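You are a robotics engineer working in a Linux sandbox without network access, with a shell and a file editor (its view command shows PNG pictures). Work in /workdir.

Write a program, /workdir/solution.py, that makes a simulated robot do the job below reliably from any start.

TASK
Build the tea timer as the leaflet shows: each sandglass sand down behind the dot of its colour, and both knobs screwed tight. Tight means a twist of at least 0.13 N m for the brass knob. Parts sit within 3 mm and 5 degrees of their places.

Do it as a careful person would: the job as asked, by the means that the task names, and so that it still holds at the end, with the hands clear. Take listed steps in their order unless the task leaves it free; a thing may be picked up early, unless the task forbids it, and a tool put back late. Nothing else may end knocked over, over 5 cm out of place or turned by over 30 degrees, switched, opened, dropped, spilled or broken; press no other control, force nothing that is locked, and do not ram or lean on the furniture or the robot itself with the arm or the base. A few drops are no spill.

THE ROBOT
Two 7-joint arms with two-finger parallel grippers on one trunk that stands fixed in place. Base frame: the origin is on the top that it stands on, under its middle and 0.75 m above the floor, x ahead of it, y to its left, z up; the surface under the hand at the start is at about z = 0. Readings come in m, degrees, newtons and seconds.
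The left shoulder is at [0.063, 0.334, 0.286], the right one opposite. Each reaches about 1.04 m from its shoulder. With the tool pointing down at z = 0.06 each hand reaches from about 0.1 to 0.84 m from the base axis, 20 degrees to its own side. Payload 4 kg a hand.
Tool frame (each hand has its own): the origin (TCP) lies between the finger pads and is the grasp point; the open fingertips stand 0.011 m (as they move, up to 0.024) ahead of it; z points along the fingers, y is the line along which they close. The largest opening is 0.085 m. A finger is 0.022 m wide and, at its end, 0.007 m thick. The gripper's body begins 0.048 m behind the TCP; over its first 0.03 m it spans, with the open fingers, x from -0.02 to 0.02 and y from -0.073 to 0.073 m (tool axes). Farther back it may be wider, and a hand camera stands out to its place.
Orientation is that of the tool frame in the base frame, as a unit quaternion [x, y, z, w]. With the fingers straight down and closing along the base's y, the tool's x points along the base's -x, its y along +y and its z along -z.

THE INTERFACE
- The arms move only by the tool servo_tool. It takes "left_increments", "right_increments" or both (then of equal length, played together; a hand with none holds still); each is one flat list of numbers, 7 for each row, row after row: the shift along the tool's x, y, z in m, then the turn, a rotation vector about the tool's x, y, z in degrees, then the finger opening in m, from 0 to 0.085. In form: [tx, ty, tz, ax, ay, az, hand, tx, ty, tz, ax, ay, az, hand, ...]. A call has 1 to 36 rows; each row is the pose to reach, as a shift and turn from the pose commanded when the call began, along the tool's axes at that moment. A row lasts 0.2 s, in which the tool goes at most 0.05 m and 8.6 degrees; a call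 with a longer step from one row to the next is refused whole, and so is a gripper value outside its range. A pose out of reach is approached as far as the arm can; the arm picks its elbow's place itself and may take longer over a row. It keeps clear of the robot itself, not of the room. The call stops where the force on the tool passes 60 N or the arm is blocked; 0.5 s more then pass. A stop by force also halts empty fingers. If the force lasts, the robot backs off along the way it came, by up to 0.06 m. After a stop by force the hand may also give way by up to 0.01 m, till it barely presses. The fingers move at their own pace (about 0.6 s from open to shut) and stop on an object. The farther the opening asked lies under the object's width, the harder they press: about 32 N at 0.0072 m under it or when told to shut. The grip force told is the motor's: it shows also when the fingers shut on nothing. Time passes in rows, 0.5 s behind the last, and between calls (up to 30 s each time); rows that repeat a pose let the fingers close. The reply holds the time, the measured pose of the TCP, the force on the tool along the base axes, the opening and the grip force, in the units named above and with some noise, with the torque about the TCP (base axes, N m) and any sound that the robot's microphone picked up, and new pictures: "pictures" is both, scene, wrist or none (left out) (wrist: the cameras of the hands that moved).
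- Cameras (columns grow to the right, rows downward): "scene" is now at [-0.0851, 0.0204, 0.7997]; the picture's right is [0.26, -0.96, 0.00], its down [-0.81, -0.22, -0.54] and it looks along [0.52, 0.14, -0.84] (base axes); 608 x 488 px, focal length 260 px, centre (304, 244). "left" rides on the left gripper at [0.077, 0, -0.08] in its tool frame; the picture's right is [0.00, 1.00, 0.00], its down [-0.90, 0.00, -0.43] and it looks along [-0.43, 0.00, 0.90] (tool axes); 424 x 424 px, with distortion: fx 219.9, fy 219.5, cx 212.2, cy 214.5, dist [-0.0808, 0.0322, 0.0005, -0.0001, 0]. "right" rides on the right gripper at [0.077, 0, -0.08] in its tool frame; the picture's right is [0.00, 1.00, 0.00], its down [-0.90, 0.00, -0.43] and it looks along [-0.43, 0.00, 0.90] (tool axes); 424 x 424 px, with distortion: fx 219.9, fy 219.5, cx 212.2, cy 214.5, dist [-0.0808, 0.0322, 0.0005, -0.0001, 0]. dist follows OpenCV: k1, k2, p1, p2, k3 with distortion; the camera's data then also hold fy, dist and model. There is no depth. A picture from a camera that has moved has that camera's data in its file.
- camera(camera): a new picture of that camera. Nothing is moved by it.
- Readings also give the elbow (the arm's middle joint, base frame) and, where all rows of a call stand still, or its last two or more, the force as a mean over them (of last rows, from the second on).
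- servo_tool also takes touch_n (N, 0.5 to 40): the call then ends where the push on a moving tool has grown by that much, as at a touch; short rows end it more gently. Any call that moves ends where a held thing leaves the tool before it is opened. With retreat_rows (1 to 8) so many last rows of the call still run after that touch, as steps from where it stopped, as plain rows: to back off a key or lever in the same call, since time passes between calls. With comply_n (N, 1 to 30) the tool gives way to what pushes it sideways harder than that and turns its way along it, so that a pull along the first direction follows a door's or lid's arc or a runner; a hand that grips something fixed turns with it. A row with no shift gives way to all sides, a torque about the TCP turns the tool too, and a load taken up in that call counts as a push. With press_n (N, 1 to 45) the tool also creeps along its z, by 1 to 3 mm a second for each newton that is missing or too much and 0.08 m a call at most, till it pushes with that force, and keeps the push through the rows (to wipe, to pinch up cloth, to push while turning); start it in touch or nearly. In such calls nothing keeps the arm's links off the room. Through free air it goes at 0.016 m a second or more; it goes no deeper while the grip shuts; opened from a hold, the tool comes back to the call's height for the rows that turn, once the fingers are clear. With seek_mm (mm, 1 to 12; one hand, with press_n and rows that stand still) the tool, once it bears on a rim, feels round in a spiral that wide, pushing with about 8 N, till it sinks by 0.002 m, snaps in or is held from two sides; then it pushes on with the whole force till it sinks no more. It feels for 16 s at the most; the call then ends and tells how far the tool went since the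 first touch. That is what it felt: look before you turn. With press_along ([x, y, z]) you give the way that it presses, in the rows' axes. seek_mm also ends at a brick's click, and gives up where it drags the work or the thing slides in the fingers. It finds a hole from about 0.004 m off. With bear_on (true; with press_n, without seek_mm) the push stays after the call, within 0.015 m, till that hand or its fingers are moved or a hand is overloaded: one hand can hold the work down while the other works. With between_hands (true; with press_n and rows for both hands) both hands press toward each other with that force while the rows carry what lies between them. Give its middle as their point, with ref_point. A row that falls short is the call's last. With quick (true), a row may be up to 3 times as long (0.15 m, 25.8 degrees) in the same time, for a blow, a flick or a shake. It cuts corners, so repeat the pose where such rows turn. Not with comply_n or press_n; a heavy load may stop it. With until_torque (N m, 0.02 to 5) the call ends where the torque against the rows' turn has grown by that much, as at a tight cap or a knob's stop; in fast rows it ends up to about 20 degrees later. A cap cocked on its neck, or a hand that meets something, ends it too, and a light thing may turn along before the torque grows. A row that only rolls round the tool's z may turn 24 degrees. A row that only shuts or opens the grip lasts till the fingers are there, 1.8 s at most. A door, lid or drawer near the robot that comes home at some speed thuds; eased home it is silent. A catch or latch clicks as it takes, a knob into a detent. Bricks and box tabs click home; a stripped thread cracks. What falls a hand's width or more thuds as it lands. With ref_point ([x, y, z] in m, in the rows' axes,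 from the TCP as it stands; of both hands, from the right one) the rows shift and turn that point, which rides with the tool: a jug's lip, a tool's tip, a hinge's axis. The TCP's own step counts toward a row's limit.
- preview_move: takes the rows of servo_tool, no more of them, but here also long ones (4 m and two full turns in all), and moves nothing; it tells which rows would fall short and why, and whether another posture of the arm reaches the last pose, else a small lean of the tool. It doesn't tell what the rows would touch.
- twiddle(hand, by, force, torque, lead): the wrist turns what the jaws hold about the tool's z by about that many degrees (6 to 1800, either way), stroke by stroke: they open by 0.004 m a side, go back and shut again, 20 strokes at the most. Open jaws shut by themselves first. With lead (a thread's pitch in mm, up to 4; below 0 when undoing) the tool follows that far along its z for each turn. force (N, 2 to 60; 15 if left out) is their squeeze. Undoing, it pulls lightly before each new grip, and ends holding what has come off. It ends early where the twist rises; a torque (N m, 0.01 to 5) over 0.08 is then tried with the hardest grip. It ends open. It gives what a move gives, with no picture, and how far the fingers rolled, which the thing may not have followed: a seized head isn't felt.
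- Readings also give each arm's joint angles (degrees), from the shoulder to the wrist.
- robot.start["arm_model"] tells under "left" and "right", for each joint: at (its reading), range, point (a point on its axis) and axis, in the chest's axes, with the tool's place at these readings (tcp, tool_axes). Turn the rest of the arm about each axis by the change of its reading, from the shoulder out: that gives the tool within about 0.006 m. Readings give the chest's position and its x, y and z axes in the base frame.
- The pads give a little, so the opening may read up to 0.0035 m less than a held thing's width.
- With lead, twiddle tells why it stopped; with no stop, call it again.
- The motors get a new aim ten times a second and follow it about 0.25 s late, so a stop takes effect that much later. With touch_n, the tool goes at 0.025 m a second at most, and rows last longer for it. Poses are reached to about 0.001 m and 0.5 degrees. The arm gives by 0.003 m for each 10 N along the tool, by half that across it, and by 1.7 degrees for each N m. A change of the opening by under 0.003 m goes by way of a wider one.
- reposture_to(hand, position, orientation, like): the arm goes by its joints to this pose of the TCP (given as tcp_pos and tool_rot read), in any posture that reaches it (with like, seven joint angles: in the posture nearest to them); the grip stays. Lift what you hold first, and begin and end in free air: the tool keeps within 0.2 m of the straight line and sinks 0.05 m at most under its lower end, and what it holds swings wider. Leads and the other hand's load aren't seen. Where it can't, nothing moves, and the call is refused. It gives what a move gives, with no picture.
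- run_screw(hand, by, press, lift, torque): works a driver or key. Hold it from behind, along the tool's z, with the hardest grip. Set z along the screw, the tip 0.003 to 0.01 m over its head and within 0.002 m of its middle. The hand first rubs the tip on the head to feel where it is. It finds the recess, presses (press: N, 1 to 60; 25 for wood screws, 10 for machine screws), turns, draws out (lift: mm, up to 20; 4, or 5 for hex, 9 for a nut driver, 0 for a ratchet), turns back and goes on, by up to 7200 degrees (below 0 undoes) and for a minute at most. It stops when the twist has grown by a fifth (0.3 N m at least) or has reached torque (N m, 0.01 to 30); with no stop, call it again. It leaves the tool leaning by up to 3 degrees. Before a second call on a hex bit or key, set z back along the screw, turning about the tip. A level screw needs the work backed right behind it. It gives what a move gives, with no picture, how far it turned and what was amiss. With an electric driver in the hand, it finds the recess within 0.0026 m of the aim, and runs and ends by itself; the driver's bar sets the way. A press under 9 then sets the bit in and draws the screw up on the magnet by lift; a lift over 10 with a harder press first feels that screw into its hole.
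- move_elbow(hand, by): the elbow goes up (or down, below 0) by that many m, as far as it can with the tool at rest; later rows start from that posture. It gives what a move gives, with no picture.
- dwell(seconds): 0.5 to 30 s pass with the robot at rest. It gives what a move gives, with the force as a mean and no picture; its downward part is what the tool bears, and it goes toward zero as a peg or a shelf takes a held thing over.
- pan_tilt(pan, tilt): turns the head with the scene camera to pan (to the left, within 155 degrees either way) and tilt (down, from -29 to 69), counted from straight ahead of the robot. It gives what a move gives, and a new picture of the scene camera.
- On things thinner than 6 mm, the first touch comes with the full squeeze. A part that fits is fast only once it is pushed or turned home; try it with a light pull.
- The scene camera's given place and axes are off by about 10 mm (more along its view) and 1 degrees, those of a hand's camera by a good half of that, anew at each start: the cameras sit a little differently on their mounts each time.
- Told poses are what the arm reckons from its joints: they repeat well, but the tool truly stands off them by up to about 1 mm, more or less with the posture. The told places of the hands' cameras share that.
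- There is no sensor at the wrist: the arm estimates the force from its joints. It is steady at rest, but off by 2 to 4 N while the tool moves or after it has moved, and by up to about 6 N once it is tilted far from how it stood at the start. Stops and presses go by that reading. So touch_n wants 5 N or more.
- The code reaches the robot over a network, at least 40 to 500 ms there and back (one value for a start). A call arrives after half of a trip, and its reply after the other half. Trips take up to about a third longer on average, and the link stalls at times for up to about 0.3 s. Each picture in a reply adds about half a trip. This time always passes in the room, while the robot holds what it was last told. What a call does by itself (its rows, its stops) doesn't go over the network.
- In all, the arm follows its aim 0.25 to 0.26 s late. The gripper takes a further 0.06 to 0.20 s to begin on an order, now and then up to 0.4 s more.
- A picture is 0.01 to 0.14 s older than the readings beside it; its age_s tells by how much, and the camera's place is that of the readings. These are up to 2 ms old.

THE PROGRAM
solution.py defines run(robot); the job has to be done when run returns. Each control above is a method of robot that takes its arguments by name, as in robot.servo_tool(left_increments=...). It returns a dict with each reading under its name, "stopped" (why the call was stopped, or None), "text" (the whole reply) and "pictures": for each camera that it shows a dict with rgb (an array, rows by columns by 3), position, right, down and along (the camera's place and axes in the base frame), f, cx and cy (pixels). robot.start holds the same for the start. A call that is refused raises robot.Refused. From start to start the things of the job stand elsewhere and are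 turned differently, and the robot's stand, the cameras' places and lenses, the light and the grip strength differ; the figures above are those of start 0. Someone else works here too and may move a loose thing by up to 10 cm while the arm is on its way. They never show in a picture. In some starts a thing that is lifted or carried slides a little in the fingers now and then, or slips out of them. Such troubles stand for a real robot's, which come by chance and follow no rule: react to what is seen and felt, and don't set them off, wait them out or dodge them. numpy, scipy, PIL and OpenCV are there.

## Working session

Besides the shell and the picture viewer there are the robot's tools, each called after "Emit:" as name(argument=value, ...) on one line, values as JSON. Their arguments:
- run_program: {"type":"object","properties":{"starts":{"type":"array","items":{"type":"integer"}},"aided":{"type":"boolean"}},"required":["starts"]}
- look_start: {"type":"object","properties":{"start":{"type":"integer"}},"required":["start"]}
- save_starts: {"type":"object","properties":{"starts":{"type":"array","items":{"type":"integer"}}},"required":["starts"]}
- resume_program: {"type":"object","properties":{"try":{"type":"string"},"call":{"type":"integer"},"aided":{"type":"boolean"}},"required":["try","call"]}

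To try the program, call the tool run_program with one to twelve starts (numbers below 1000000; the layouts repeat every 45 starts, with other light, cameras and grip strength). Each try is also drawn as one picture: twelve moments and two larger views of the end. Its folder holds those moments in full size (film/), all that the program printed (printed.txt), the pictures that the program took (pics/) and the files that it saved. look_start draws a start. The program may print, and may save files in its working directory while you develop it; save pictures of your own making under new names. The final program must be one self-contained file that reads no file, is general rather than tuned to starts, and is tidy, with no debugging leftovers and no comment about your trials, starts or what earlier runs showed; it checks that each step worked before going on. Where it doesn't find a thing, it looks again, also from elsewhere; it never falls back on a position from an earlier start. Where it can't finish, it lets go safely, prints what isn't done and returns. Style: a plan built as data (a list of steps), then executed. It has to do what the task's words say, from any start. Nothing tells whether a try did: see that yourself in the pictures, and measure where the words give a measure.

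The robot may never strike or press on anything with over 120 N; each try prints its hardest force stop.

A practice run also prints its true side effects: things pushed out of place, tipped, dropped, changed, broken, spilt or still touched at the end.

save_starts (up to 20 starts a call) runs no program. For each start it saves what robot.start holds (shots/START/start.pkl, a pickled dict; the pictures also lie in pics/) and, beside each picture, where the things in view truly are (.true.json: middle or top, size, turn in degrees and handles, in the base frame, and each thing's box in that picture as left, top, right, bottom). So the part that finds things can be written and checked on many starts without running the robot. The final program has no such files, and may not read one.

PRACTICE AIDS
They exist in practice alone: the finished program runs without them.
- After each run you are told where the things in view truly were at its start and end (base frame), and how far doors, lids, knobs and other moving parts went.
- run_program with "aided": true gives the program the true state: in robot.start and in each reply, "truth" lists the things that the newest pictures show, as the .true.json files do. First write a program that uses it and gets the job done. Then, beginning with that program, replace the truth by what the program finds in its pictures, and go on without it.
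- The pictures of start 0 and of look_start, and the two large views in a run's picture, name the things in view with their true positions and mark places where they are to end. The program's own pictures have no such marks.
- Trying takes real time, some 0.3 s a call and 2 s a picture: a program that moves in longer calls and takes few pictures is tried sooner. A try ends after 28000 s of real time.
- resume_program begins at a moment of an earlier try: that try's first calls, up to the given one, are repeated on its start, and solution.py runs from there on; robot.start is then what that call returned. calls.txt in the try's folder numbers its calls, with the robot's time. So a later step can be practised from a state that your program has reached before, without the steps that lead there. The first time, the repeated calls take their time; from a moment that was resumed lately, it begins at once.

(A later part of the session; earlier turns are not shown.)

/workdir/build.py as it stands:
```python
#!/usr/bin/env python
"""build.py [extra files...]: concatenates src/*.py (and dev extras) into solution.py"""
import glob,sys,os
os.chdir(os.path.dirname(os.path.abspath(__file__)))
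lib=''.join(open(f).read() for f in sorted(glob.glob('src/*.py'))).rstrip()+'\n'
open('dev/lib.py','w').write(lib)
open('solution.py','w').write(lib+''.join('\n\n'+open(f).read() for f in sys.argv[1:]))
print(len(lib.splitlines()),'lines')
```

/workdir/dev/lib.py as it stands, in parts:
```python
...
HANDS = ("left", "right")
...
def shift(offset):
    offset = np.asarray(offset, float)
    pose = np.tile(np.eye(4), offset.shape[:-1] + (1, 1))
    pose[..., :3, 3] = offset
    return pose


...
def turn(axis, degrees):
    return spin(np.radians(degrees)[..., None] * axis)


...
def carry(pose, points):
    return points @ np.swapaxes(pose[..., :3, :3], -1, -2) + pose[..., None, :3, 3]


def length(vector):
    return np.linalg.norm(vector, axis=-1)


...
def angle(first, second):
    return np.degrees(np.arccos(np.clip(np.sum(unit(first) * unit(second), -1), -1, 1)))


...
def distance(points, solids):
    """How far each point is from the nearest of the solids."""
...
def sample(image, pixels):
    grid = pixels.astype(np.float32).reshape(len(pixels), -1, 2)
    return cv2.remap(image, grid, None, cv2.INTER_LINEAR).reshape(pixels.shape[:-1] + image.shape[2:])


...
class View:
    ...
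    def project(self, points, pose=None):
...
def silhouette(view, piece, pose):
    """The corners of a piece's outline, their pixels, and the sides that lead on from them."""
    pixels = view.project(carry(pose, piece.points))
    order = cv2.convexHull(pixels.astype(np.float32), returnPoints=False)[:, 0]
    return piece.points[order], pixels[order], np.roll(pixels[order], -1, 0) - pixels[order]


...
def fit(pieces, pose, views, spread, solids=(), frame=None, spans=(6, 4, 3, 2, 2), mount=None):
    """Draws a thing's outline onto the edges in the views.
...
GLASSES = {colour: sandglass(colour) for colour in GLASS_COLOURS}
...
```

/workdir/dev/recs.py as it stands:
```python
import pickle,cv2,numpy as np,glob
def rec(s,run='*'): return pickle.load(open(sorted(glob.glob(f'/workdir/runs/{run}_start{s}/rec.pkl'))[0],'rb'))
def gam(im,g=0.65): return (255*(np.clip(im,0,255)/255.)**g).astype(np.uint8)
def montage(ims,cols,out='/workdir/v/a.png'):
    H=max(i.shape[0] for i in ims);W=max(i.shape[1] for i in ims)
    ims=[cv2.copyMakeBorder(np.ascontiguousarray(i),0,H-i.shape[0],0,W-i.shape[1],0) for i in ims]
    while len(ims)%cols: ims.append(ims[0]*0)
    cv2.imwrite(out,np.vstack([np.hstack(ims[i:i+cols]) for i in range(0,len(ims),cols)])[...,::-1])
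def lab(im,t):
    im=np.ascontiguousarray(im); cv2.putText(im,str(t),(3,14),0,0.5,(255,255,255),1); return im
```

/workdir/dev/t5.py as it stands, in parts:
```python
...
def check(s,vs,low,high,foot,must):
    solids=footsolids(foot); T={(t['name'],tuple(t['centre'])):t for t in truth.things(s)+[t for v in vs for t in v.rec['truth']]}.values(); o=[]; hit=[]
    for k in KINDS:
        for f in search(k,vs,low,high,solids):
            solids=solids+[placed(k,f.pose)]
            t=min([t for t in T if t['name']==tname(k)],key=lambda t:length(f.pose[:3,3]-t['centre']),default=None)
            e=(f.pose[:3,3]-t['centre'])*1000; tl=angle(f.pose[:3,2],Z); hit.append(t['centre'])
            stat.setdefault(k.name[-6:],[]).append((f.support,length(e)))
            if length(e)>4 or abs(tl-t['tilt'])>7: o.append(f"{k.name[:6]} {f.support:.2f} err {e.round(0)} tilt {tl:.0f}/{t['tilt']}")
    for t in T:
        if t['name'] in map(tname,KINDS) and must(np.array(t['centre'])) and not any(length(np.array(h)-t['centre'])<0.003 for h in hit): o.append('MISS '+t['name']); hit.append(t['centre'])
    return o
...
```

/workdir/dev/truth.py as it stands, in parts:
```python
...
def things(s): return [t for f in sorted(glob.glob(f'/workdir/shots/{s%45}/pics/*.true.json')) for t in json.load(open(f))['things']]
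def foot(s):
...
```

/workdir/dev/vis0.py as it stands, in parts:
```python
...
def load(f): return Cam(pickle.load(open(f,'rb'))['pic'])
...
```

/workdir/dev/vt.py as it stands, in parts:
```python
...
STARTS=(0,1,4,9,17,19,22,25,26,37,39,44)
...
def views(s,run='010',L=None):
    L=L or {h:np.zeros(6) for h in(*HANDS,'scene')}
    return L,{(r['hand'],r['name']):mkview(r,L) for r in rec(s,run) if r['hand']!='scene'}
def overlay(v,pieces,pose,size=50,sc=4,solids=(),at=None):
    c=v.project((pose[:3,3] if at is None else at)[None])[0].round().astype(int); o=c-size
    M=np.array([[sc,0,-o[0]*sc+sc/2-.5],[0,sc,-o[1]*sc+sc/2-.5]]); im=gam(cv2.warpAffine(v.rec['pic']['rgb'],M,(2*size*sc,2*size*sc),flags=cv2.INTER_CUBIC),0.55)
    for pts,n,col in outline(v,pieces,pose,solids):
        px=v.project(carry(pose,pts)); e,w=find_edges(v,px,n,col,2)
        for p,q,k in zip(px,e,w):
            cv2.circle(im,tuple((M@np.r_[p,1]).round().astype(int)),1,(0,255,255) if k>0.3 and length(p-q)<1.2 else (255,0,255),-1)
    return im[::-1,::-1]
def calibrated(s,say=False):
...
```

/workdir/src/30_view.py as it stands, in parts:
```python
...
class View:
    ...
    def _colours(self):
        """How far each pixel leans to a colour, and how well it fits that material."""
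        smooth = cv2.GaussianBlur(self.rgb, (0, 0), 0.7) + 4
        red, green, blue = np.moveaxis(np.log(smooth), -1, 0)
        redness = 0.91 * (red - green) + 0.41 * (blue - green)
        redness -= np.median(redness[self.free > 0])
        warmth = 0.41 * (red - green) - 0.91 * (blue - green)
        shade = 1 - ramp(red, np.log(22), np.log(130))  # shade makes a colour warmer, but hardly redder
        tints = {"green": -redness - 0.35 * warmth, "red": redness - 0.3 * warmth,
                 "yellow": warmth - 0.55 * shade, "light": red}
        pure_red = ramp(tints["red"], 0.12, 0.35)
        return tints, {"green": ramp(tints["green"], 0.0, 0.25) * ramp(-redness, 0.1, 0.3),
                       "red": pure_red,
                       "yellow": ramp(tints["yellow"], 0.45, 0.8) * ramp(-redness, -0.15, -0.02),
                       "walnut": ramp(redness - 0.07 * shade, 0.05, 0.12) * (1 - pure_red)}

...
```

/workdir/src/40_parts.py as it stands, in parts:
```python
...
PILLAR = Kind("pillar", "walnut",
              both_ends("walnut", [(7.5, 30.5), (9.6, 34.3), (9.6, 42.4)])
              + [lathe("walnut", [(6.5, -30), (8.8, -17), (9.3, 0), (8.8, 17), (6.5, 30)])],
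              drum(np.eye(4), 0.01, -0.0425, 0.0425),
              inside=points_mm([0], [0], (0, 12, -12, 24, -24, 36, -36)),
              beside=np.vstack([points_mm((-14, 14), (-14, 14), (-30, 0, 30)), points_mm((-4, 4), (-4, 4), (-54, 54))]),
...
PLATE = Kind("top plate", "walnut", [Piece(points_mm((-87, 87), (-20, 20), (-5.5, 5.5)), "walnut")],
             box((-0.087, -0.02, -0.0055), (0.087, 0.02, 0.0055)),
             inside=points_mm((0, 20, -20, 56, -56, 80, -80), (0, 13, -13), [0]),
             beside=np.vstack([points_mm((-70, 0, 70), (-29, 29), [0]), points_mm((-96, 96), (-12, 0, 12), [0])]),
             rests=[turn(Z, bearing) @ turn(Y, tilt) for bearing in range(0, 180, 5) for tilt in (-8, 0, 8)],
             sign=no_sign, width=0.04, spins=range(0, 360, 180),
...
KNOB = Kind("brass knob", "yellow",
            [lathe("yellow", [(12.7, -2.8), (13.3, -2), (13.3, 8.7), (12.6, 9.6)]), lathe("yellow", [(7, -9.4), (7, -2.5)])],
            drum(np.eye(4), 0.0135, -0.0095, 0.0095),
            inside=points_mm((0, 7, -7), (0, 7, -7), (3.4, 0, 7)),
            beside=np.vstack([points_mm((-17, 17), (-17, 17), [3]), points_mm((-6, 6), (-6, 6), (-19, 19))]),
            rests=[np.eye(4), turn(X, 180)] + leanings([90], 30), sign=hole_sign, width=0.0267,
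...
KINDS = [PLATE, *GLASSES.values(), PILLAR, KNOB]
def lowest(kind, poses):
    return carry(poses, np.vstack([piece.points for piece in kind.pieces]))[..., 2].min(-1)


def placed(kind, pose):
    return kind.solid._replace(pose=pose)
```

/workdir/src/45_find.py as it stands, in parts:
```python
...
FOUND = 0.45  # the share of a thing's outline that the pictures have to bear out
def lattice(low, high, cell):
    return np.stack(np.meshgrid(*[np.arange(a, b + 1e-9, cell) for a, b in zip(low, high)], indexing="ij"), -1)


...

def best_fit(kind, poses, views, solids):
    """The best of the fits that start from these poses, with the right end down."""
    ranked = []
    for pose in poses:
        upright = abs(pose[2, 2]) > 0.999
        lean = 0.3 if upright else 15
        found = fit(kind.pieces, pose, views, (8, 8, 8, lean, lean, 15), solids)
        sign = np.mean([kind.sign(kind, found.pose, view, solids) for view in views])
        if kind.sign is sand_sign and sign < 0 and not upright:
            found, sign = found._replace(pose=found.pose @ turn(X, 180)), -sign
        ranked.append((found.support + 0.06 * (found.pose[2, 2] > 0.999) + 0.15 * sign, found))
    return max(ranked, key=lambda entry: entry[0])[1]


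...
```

```bash
cd /workdir && python - <<'E'
p='src/40_parts.py'; s=open(p).read()
s=s.replace("rests=[turn(Z, bearing) @ turn(Y, tilt) for bearing in range(0, 180, 5) for tilt in (-8, 0, 8)],","rests=[turn(Z, bearing) for bearing in range(0, 180, 4)],")
open(p,'w').write(s)
p='src/45_find.py'; s=open(p).read()
s=s[:s.index("def best_fit(")]+'''# A part as it was seen, and how much speaks for it.
Sighting = namedtuple("Sighting", "kind pose merit")


def sight(kind, pose, views, solids):
    """Fits a part that rests near the pose. Standing upright and a bottom that shows both speak for it."""
    lean = 0.3 if abs(pose[2, 2]) > 0.999 else 15
    pose, support = fit(kind.pieces, pose, views, (8, 8, 8, lean, lean, 15), solids)
    sign = np.mean([kind.sign(kind, pose, view, solids) for view in views])
    if kind.sign is sand_sign and sign < -0.5 * (pose[2, 2] > 0.9):
        pose, sign = pose @ turn(X, 180), -sign
    return Sighting(kind, pose, support + 0.06 * (pose[2, 2] > 0.999) + 0.15 * sign)


def search(kind, views, low, high, solids):
    """Fits of a part to the spots between two corners that show its colour in the views."""
    cell = 0.004
    grid = lattice(low, high, cell).astype(np.float32)
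    total, count = 0.0, 0.0
    for view in views:
        pixels = view.project(grid)
        both = sample(np.dstack([np.log(view.colours[kind.colour] + 0.2) * view.free, view.free]), pixels)
        total, count = total + both[..., 0], count + both[..., 1]
    volume = (np.exp(total / np.maximum(count, 1e-6)) - 0.2) * (count > 1.9)
    smooth = ndimage.gaussian_filter(volume, 1.2)
    seeds = grid[(smooth > 0.15) & (smooth > 0.9 * ndimage.maximum_filter(smooth, 5))]
    seeds = seeds[distance(seeds, solids) > 0.006]
    seeds = seeds[::len(seeds) * len(kind.rests) // 100000 + 1]
    rests = np.array(kind.rests) @ shift(-kind.inside[0])
    poses = (shift(seeds)[:, None] @ rests)[np.abs(seeds[:, 2:] + lowest(kind, rests) - 0.012) < 0.022]

    def shown(points):
        return ndimage.map_coordinates(volume, np.moveaxis((carry(poses, points) - low) / cell, -1, 0), order=1).mean(-1)

    score = shown(kind.inside) - shown(kind.beside)
    anchors, found = carry(poses, kind.inside[:1])[:, 0], []
    for _ in range(8):
        if score.max(initial=0) < 0.15:
            break
        spot = length(anchors - anchors[np.argmax(score)]) < 0.012
        near, tries = np.where(spot & (score > 0.6 * score.max()), score, 0), []
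        while near.max() > 0 and len(tries) < 12:
            start = poses[np.argmax(near)]
            tries.append(sight(kind, start, views, solids))
            near[angle(poses[:, :3, 2], start[:3, 2]) < 35] = 0
        score[spot] = 0
        best = max(tries, key=lambda seen: seen.merit)
        if best.merit > FOUND:
            found.append(best)
    return found


def identify(wanted, views, low, high, solids):
    """Finds as many as it can of the wanted parts. Parts of one colour compete for the spots that show it."""
    wanted, found = list(wanted), []
    for group in ([PLATE], KINDS[1:]):
        candidates = [seen for kind in group if kind in wanted for seen in search(kind, views, low, high, solids)]
        for seen in sorted(candidates, key=lambda seen: -seen.merit):
            if seen.kind in wanted and distance(carry(seen.pose, seen.kind.inside), solids).min() > 0:
                wanted.remove(seen.kind)
                found.append(seen)
                solids = solids + [placed(seen.kind, seen.pose)]
    return found


'''
open(p,'w').write(s)
E
python build.py; cd dev; python - <<'E'
s=open('t5.py').read()
a=s.index("    for k in KINDS:"); b=s.index("            t=min(")
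s=s[:a]+"    for f in identify(KINDS+[PILLAR,KNOB],vs,low,high,solids):\n            k=f.kind\n"+s[b:]
s=s.replace("f.support","f.merit").replace("if length(e)>4 or abs(tl-t['tilt'])>7:","if (length(e)>4 or abs(tl-t['tilt'])>7) and (must(f.pose[:3,3]) or length(e)>60):")
open('t5.py','w').write(s)
E
(python t5.py close > /tmp/c.txt 2>&1 &  python t5.py survey > /tmp/s.txt 2>&1; wait); wc -l /tmp/c.txt; cut -c1-200 /tmp/c.txt | tail -40; echo; cut -c1-200 /tmp/s.txt
```

```text
857 lines
24 /tmp/c.txt
0 brass7_ pillar 0.65 err [-133.   -5.  -49.] tilt 89/0
0 turned3_ pillar 0.53 err [-116.   17.  -41.] tilt 90/0 | MISS turned pillar
1 turned3_ MISS turned pillar
1 walnut5_ pillar 0.64 err [-131.   -2.  -44.] tilt 90/0
9 brass6_ pillar 0.63 err [-109.   47.  -47.] tilt 98/0
9 turned3_ pillar 0.46 err [-104.   39.  -38.] tilt 91/0
17 brass6_ brass  0.97 err [-1. -2. -4.] tilt 0/0 | pillar 0.81 err [-138.  -41.  -43.] tilt 82/0 | yellow 0.56 err [   4. -564.  -40.] tilt 115/0 | pillar 0.49 err [-105.  -19.  -13.] tilt 69/0
17 brass7_ pillar 0.57 err [-121.  -25.  -44.] tilt 90/0
17 turned4_ MISS turned pillar
17 walnut5_ pillar 0.57 err [-104.  -62.  -49.] tilt 84/0
22 brass6_ pillar 0.45 err [-112.   -2.  -41.] tilt 90/0
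22 brass7_ pillar 0.58 err [-130.   16.  -44.] tilt 90/0
22 walnut5_ pillar 0.52 err [-124.  -12.  -47.] tilt 73/0
25 brass7_ pillar 0.56 err [-120.    6.  -47.] tilt 106/0
25 turned3_ pillar 0.49 err [-116.    9.  -44.] tilt 87/0
26 brass6_ pillar 0.48 err [-114.  -50.  -48.] tilt 80/0
37 brass7_ pillar 0.82 err [-146.    9.  -43.] tilt 87/0
39 green1_ brass  0.50 err [ -5. 462.   7.] tilt 79/0
44 brass7_ pillar 0.72 err [-119.  -45.  -44.] tilt 90/0
38.68677067756653
 plate 58 support [0.701 0.752 0.799] err [2.399 4.048 7.183]
s knob 103 support [0.493 0.698 0.838] err [  2.29    3.227 462.041]
pillar 93 support [0.453 0.532 0.65 ] err [  1.236 130.305 152.878]
dglass 93 support [0.466 0.733 0.866] err [  1.194   2.086 565.701]

0 right yellow 0.75 err [ -63. -487.   -8.] tilt 104/88 | MISS turned pillar | MISS brass knob
1 left red sa 0.76 err [-3.  3. -3.] tilt 98/96 | MISS yellow sandglass
4 right MISS turned pillar
17 right MISS turned pillar
19 right yellow 0.76 err [ -59. -547.  -44.] tilt 102/0 | MISS brass knob
22 left MISS red sandglass | MISS green sandglass | MISS yellow sandglass
44 right brass  0.48 err [-1. -0.  3.] tilt 92/0
12.010947704315186
dglass 34 support [0.68  0.756 0.85 ] err [  1.362   2.98  552.258]
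 plate 12 support [0.745 0.748 0.794] err [3.023 3.34  3.801]
s knob 22 support [0.483 0.657 0.791] err [2.651 3.715 3.751]
pillar 21 support [0.567 0.584 0.692] err [1.562 1.929 2.191]
```

```bash
cd /workdir/dev && cat > t9.py <<'E'
from vt import *
import sys
ims=[]
for s,pre,k in ((0,'turned3_',0),(1,'turned3_',0),(17,'turned4_',1),(4,'survey',0)):
    L,V,feet,col=calibrated(s)
    vs=[v for kk,v in V.items() if kk[1][:-1]==pre and kk[0]=='right']
    c=np.array([t['centre'] for t in truth.things(s) if t['name']=='turned pillar'][k])
    f=sight(PILLAR,shift(c),vs,[]); print(s,f.merit)
    for v in vs:
        ims.append(overlay(v,PILLAR.pieces,f.pose,66,2))
        keep=v.rec['pic']['rgb']; v.rec['pic']['rgb']=(np.dstack([v.colours['walnut']]*3)*255).astype(np.uint8)
        ims.append(overlay(v,[],f.pose,66,2))
montage(ims,6)
E
python t9.py
```

```text
0 0.6200188601593224
1 0.7231332142559241
17 0.5568119094802411
4 0.5528958554560928
```

View /workdir/v/a.png

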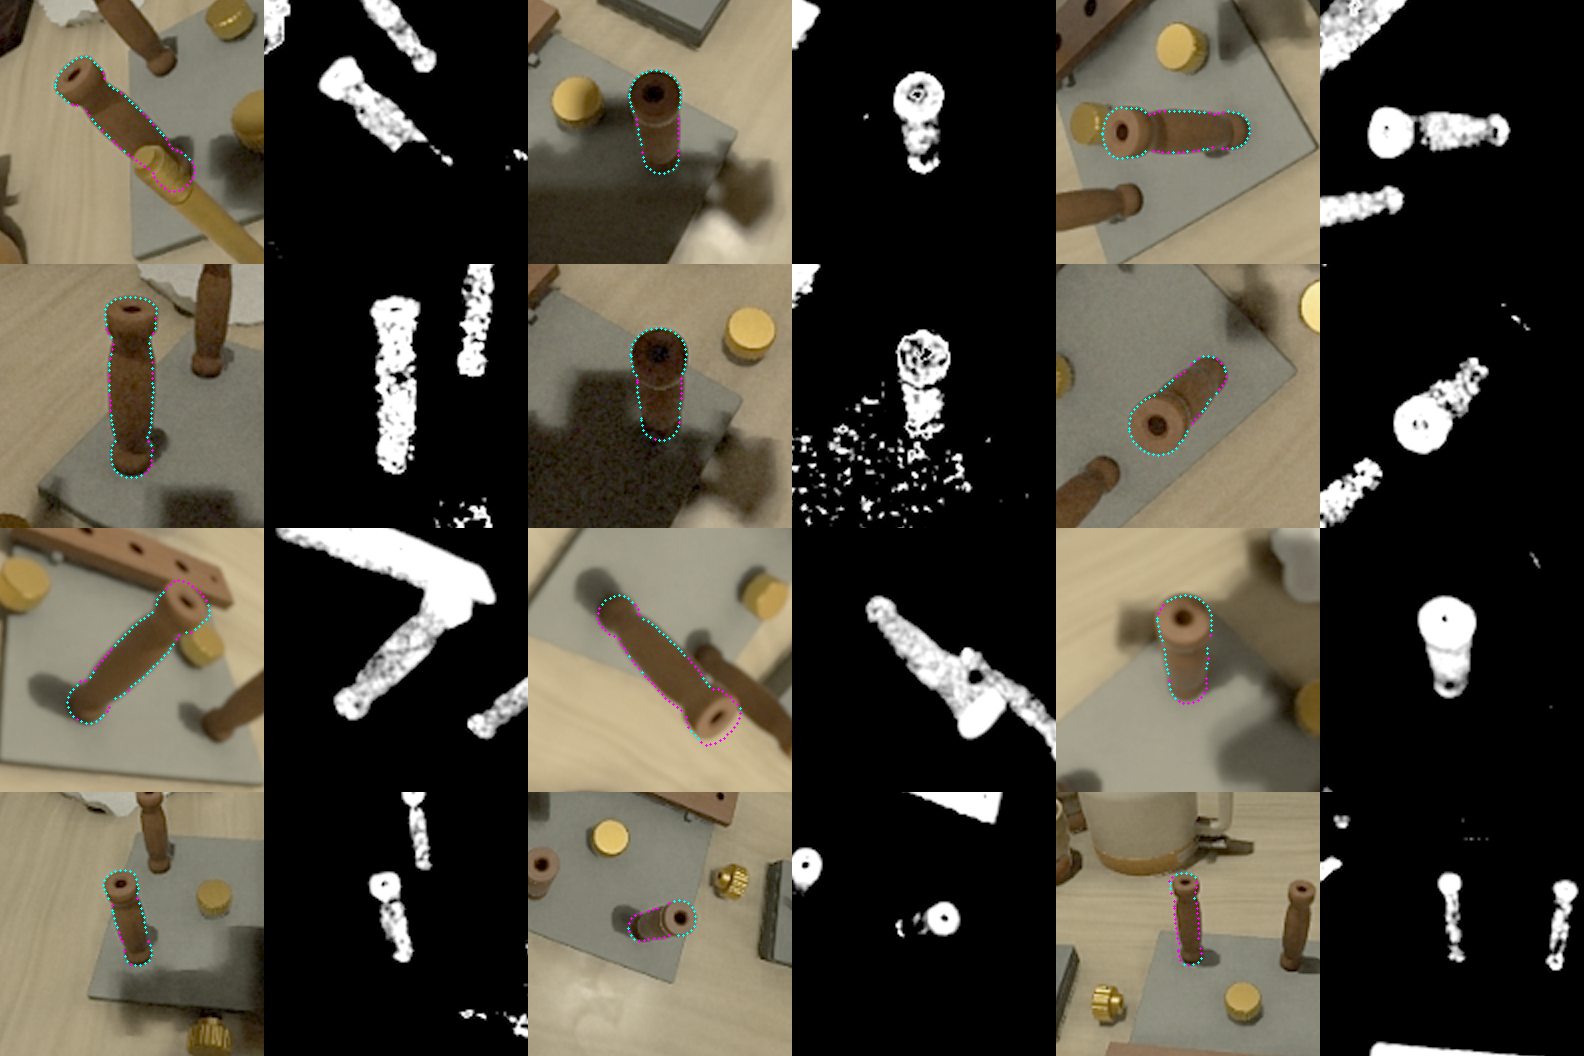

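```bash
cd /workdir/dev && cat > t13.py <<'E'
from vt import *
import pickle
rng=np.random.default_rng(0)
def feats(v,sig):
    sm=cv2.GaussianBlur(v.rgb,(0,0),sig)+4
    r,g,b=np.moveaxis(np.log(sm),-1,0)
    red=0.91*(r-g)+0.41*(b-g); w=0.41*(r-g)-0.91*(b-g); m=v.free>0
    return np.dstack([red-np.median(red[m]),w,r,0*r+np.median(red[m]),0*r+np.median(w[m]),0*r+np.median(r[m])])
D=[]
for s in STARTS:
    L,V,feet,col=calibrated(s)
    print(s,[ (np.round(L[h][:3]*1000,1).tolist(),np.degrees(L[h][3:]).round(2).tolist()) for h in HANDS],[((feet[h][:3,3]-truth.foot(s))*1000).round(1).tolist() for h in HANDS])
    T=[t for t in truth.things(s)]
    P=[shift(t['centre']) for t in T if t['name']=='turned pillar'][:2]
    pl=[t for t in T if t['name']=='walnut top plate'][0]; PP=shift(pl['centre'])@turn(Z,pl['yaw'])
    for k,v in V.items():
        if k[0]!='right' or k[1][:3] not in('tur','bra','sur'): continue
        F=feats(v,1.0); m=np.zeros(F.shape[:2],np.uint8); allm=m.copy()
        for p in P:
            for pc in PILLAR.pieces: cv2.fillConvexPoly(m,silhouette(v,pc,p)[1].round().astype(np.int32),1)
        cv2.fillConvexPoly(allm,silhouette(v,PLATE.pieces[0],PP)[1].round().astype(np.int32),1); allm|=m
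        K=lambda n:np.ones((n,n),np.uint8)
        ins=(cv2.erode(m,K(5))>0)&(v.free>0); out=(cv2.dilate(m,K(41))>0)&(cv2.dilate(allm,K(9))==0)&(v.free>0)
        for lab_,mm,n in((1,ins,150),(0,out,450)):
            x=F[mm]
            if len(x)>50: x=x[rng.integers(len(x),size=n)]; D.append(np.c_[x,np.full(n,lab_),np.full(n,s)])
np.save('/tmp/wal.npy',np.vstack(D))
E
python t13.py; cat > t14.py <<'E'
import numpy as np,cv2
D=np.load('/tmp/wal.npy'); y=D[:,6]
im=[]
for a,b,ra,rb in((0,2,(-.15,.35),(2,5.5)),(0,1,(-.15,.35),(-.1,1.3))):
    I=np.zeros((500,600,3))
    for l,ch in((1,2),(0,1)):
        H=np.histogram2d(D[y==l,b],D[y==l,a],(125,150),(rb,ra))[0]; I[...,ch]=cv2.resize(np.clip(np.log1p(H)/4,0,1),(600,500),interpolation=0)[::-1]
    I=(I*255).astype(np.uint8)
    for t in(0,.05,.1): x=int((t-ra[0])/(ra[1]-ra[0])*600); cv2.line(I,(x,0),(x,500),(255,255,255),1)
    im.append(I)
cv2.imwrite('/workdir/v/a.png',np.hstack(im))
def lr(Xm,name):
    Xm=np.c_[Xm,np.ones(len(Xm))]; w=np.zeros(Xm.shape[1]); sw=np.where(y==1,3,1)
    for _ in range(25):
        p=1/(1+np.exp(-Xm@w)); w+=np.linalg.solve((Xm.T*(sw*p*(1-p)))@Xm+1e-3*np.eye(len(w)),Xm.T@(sw*(y-p)))
    print(name,(w/w[0]).round(3),round(w[0],1),'miss',((p<.5)&(y==1)).sum()/y.sum(),'false',((p>.5)&(y==0)).sum()/(1-y).sum())
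sh=1-np.clip((D[:,2]-np.log(22))/np.log(130/22),0,1)
print('old',((D[:,0]-.07*sh<.085)&(y==1)).sum()/y.sum(),((D[:,0]-.07*sh>.085)&(y==0)).sum()/(1-y).sum())
lr(D[:,[0]],'r'); lr(np.c_[D[:,0],sh],'r,sh'); lr(np.c_[D[:,0],sh,D[:,1]],'r,sh,w'); lr(np.c_[D[:,0],sh,sh**2,D[:,1],D[:,3:6]],'all')
E
python t14.py
```

```text
0 [([-2.6, -0.2, 2.9], [0.65, 0.01, -0.24]), ([-6.2, 5.3, -5.9], [0.12, 0.11, 0.17])] [[0.4, -0.2, 0.1], [-1.1, -1.2, -0.2]]
1 [([-0.9, 6.0, -2.8], [0.19, -0.32, 0.5]), ([-2.6, 2.5, 7.4], [0.34, 0.01, -0.22])] [[-1.4, 0.1, 0.5], [0.1, 0.4, -0.3]]
4 [([7.6, -4.1, -14.7], [0.26, 0.52, 0.25]), ([-4.1, -1.8, -1.3], [0.06, 0.5, -0.13])] [[0.5, -0.3, 0.1], [-1.1, -0.5, -0.0]]
9 [([2.2, 0.1, 6.7], [-0.01, 0.1, 0.47]), ([-4.0, 1.7, 10.7], [-0.1, -0.42, 0.29])] [[0.4, -0.2, 0.0], [-0.8, 0.2, -0.6]]
17 [([3.7, -0.3, 1.4], [-0.03, -0.3, 0.18]), ([-3.6, 4.4, 3.6], [0.54, 0.07, 0.12])] [[0.3, 0.2, 0.1], [0.7, 0.7, -0.2]]
19 [([0.4, 0.2, -2.1], [0.35, 0.2, -0.03]), ([-2.6, 0.3, 3.9], [0.8, 0.56, 0.48])] [[-1.1, -0.1, 0.3], [0.4, -0.3, -0.3]]
22 [([-1.4, 1.2, -1.6], [0.17, -0.03, 0.4]), ([1.0, -4.7, 6.5], [0.41, -0.29, -0.47])] [[-0.3, -1.1, 0.1], [-0.5, 0.2, -0.3]]
25 [([8.9, 5.3, 14.4], [-0.04, 1.05, 0.12]), ([-2.7, 8.0, -11.8], [-0.55, 0.48, 1.07])] [[-1.7, 0.1, 0.2], [-0.1, 0.0, -0.4]]
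26 [([4.1, 5.2, 1.2], [-0.06, -0.1, -0.2]), ([-1.4, -2.6, -5.5], [0.84, 0.51, 0.79])] [[-1.2, -1.0, 0.2], [-0.6, -0.4, -0.4]]
37 [([-5.6, -1.9, 4.7], [0.1, -0.29, 0.32]), ([-1.7, 0.7, -1.3], [0.08, 0.13, 0.57])] [[-0.8, 0.5, 0.0], [0.6, 0.0, -0.4]]
39 [([-1.7, 1.0, -1.1], [-0.02, 0.24, 0.41]), ([-1.1, -1.2, -6.8], [0.17, 0.25, -0.27])] [[-0.1, -0.7, 0.0], [0.2, 0.7, -0.4]]
44 [([-0.2, 3.6, -8.4], [0.34, -0.25, 0.41]), ([-3.4, 4.3, -6.0], [-0.06, 0.0, 0.22])] [[-0.5, 0.3, 0.0], [0.9, -0.5, -0.2]]
old 0.17106145251396648 0.008367473618870266
r [ 1.    -0.064] 40.7 miss 0.024618249534450652 false 0.018907510862818125
r,sh [ 1.     0.022 -0.073] 38.5 miss 0.02297951582867784 false 0.020558659217877095
r,sh,w [ 1.    -0.016  0.272 -0.211] 33.8 miss 0.027635009310986964 false 0.023947858472998136
all [ 1.     0.266 -0.288  0.261 -0.523  0.164  0.042 -0.51 ] 31.7 miss 0.023649906890130353 false 0.0237243947858473
```

View /workdir/v/a.png

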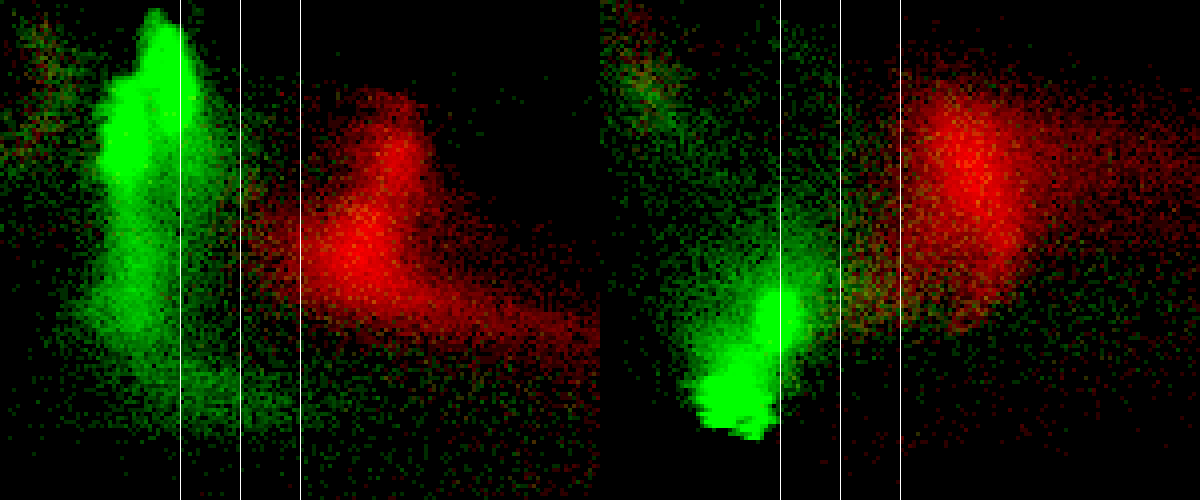

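```bash
cd /workdir && sed -i 's/ramp(redness - 0.07 \* shade, 0.05, 0.12)/ramp(redness - 0.08 * shade ** 4, 0.02, 0.1)/' src/30_view.py && python build.py && cd dev && (python t5.py close > /tmp/c.txt 2>&1 &  python t5.py survey > /tmp/s.txt 2>&1; wait); grep -v 'pillar 0... err \[-1[0-9][0-9]' /tmp/c.txt | cut -c1-200 | tail -30; grep MISS /tmp/c.txt | cut -c1-200; echo; cut -c1-200 /tmp/s.txt
```

```text
857 lines
39 green1_ brass  0.50 err [ -5. 462.   7.] tilt 79/0
40.892356157302856
 plate 60 support [0.502 0.814 0.901] err [ 1.931  2.897 59.007]
pillar 112 support [0.467 0.637 0.844] err [  1.181  39.032 151.207]
s knob 103 support [0.493 0.698 0.838] err [  2.29    3.227 462.041]
dglass 93 support [0.466 0.733 0.866] err [  1.194   2.086 565.701]
0 turned3_ pillar 0.60 err [-118.    9.  -45.] tilt 87/0 | MISS turned pillar

0 right yellow 0.75 err [ -63. -487.   -8.] tilt 104/88 | MISS brass knob
1 left red sa 0.76 err [-3.  3. -3.] tilt 98/96 | MISS yellow sandglass
19 right yellow 0.75 err [ -59. -547.  -44.] tilt 102/0 | MISS brass knob
22 left MISS red sandglass | MISS green sandglass | MISS yellow sandglass
44 right brass  0.48 err [-1. -0.  3.] tilt 92/0
10.44481897354126
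dglass 34 support [0.68  0.754 0.85 ] err [  1.362   2.98  552.258]
 plate 12 support [0.833 0.837 0.918] err [1.936 2.732 3.018]
pillar 24 support [0.825 0.867 0.908] err [1.079 1.68  1.994]
s knob 22 support [0.483 0.657 0.791] err [2.651 3.715 3.751]
```

```bash
cd /workdir/dev && cat > t9.py <<'E'
from vt import *
import sys
ims=[]
L,V,feet,col=calibrated(1)
vs=[v for kk,v in V.items() if kk[1][:-1]=='survey' and kk[0]=='left']
c=np.array([t['centre'] for t in truth.things(1) if t['name']=='yellow sandglass'][0]); k=GLASSES['yellow']
f=sight(k,shift(c),vs,[]); print(f.merit,[(round(x.merit,2),x.pose[:3,3]) for x in search(k,vs,np.r_[c[:2]-.1,0],np.r_[c[:2]+.1,.13],[])])
for v in vs:
    ims.append(overlay(v,k.pieces,f.pose,66,2))
    v.rec['pic']['rgb']=(np.dstack([v.colours['yellow']]*3)*255).astype(np.uint8)
    ims.append(overlay(v,[],f.pose,66,2))
import pickle
for n in('overgreen','wovermgreen','overyellow','wovermyellow','overp0','woverp0','overplate','touchplate','overk0','woverk0','donek0','donegreen'):
    d=pickle.load(open(f'../runs/008_start29/{n}.pkl','rb')); ims.append(lab(cv2.resize(gam(d['pic']['rgb'],.6)[::-1,::-1],(264,264),interpolation=cv2.INTER_AREA),n))
print(d.keys(),d['reply'].keys())
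montage(ims,6)
E
python t9.py
```

```text
0.847368982913111 [(np.float64(0.85), array([0.333, 0.315, 0.057]))]
dict_keys(['pic', 'hand', 'pose', 'reply', 'truth']) dict_keys(['stopped', 'text', 'time_s', 'left_tcp_pos', 'left_tool_rot', 'left_ft_force', 'left_wrist_torque', 'left_opening', 'left_grip_force', 'left_joint angles', 'left_elbow', 'right_tcp_pos', 'right_tool_rot', 'right_ft_force', 'right_wrist_torque', 'right_opening', 'right_grip_force', 'right_joint angles', 'right_elbow', "left joints allow a turn about the tool's z of", 'chest position', 'chest axes', 'head pan, tilt', 'truth'])
```

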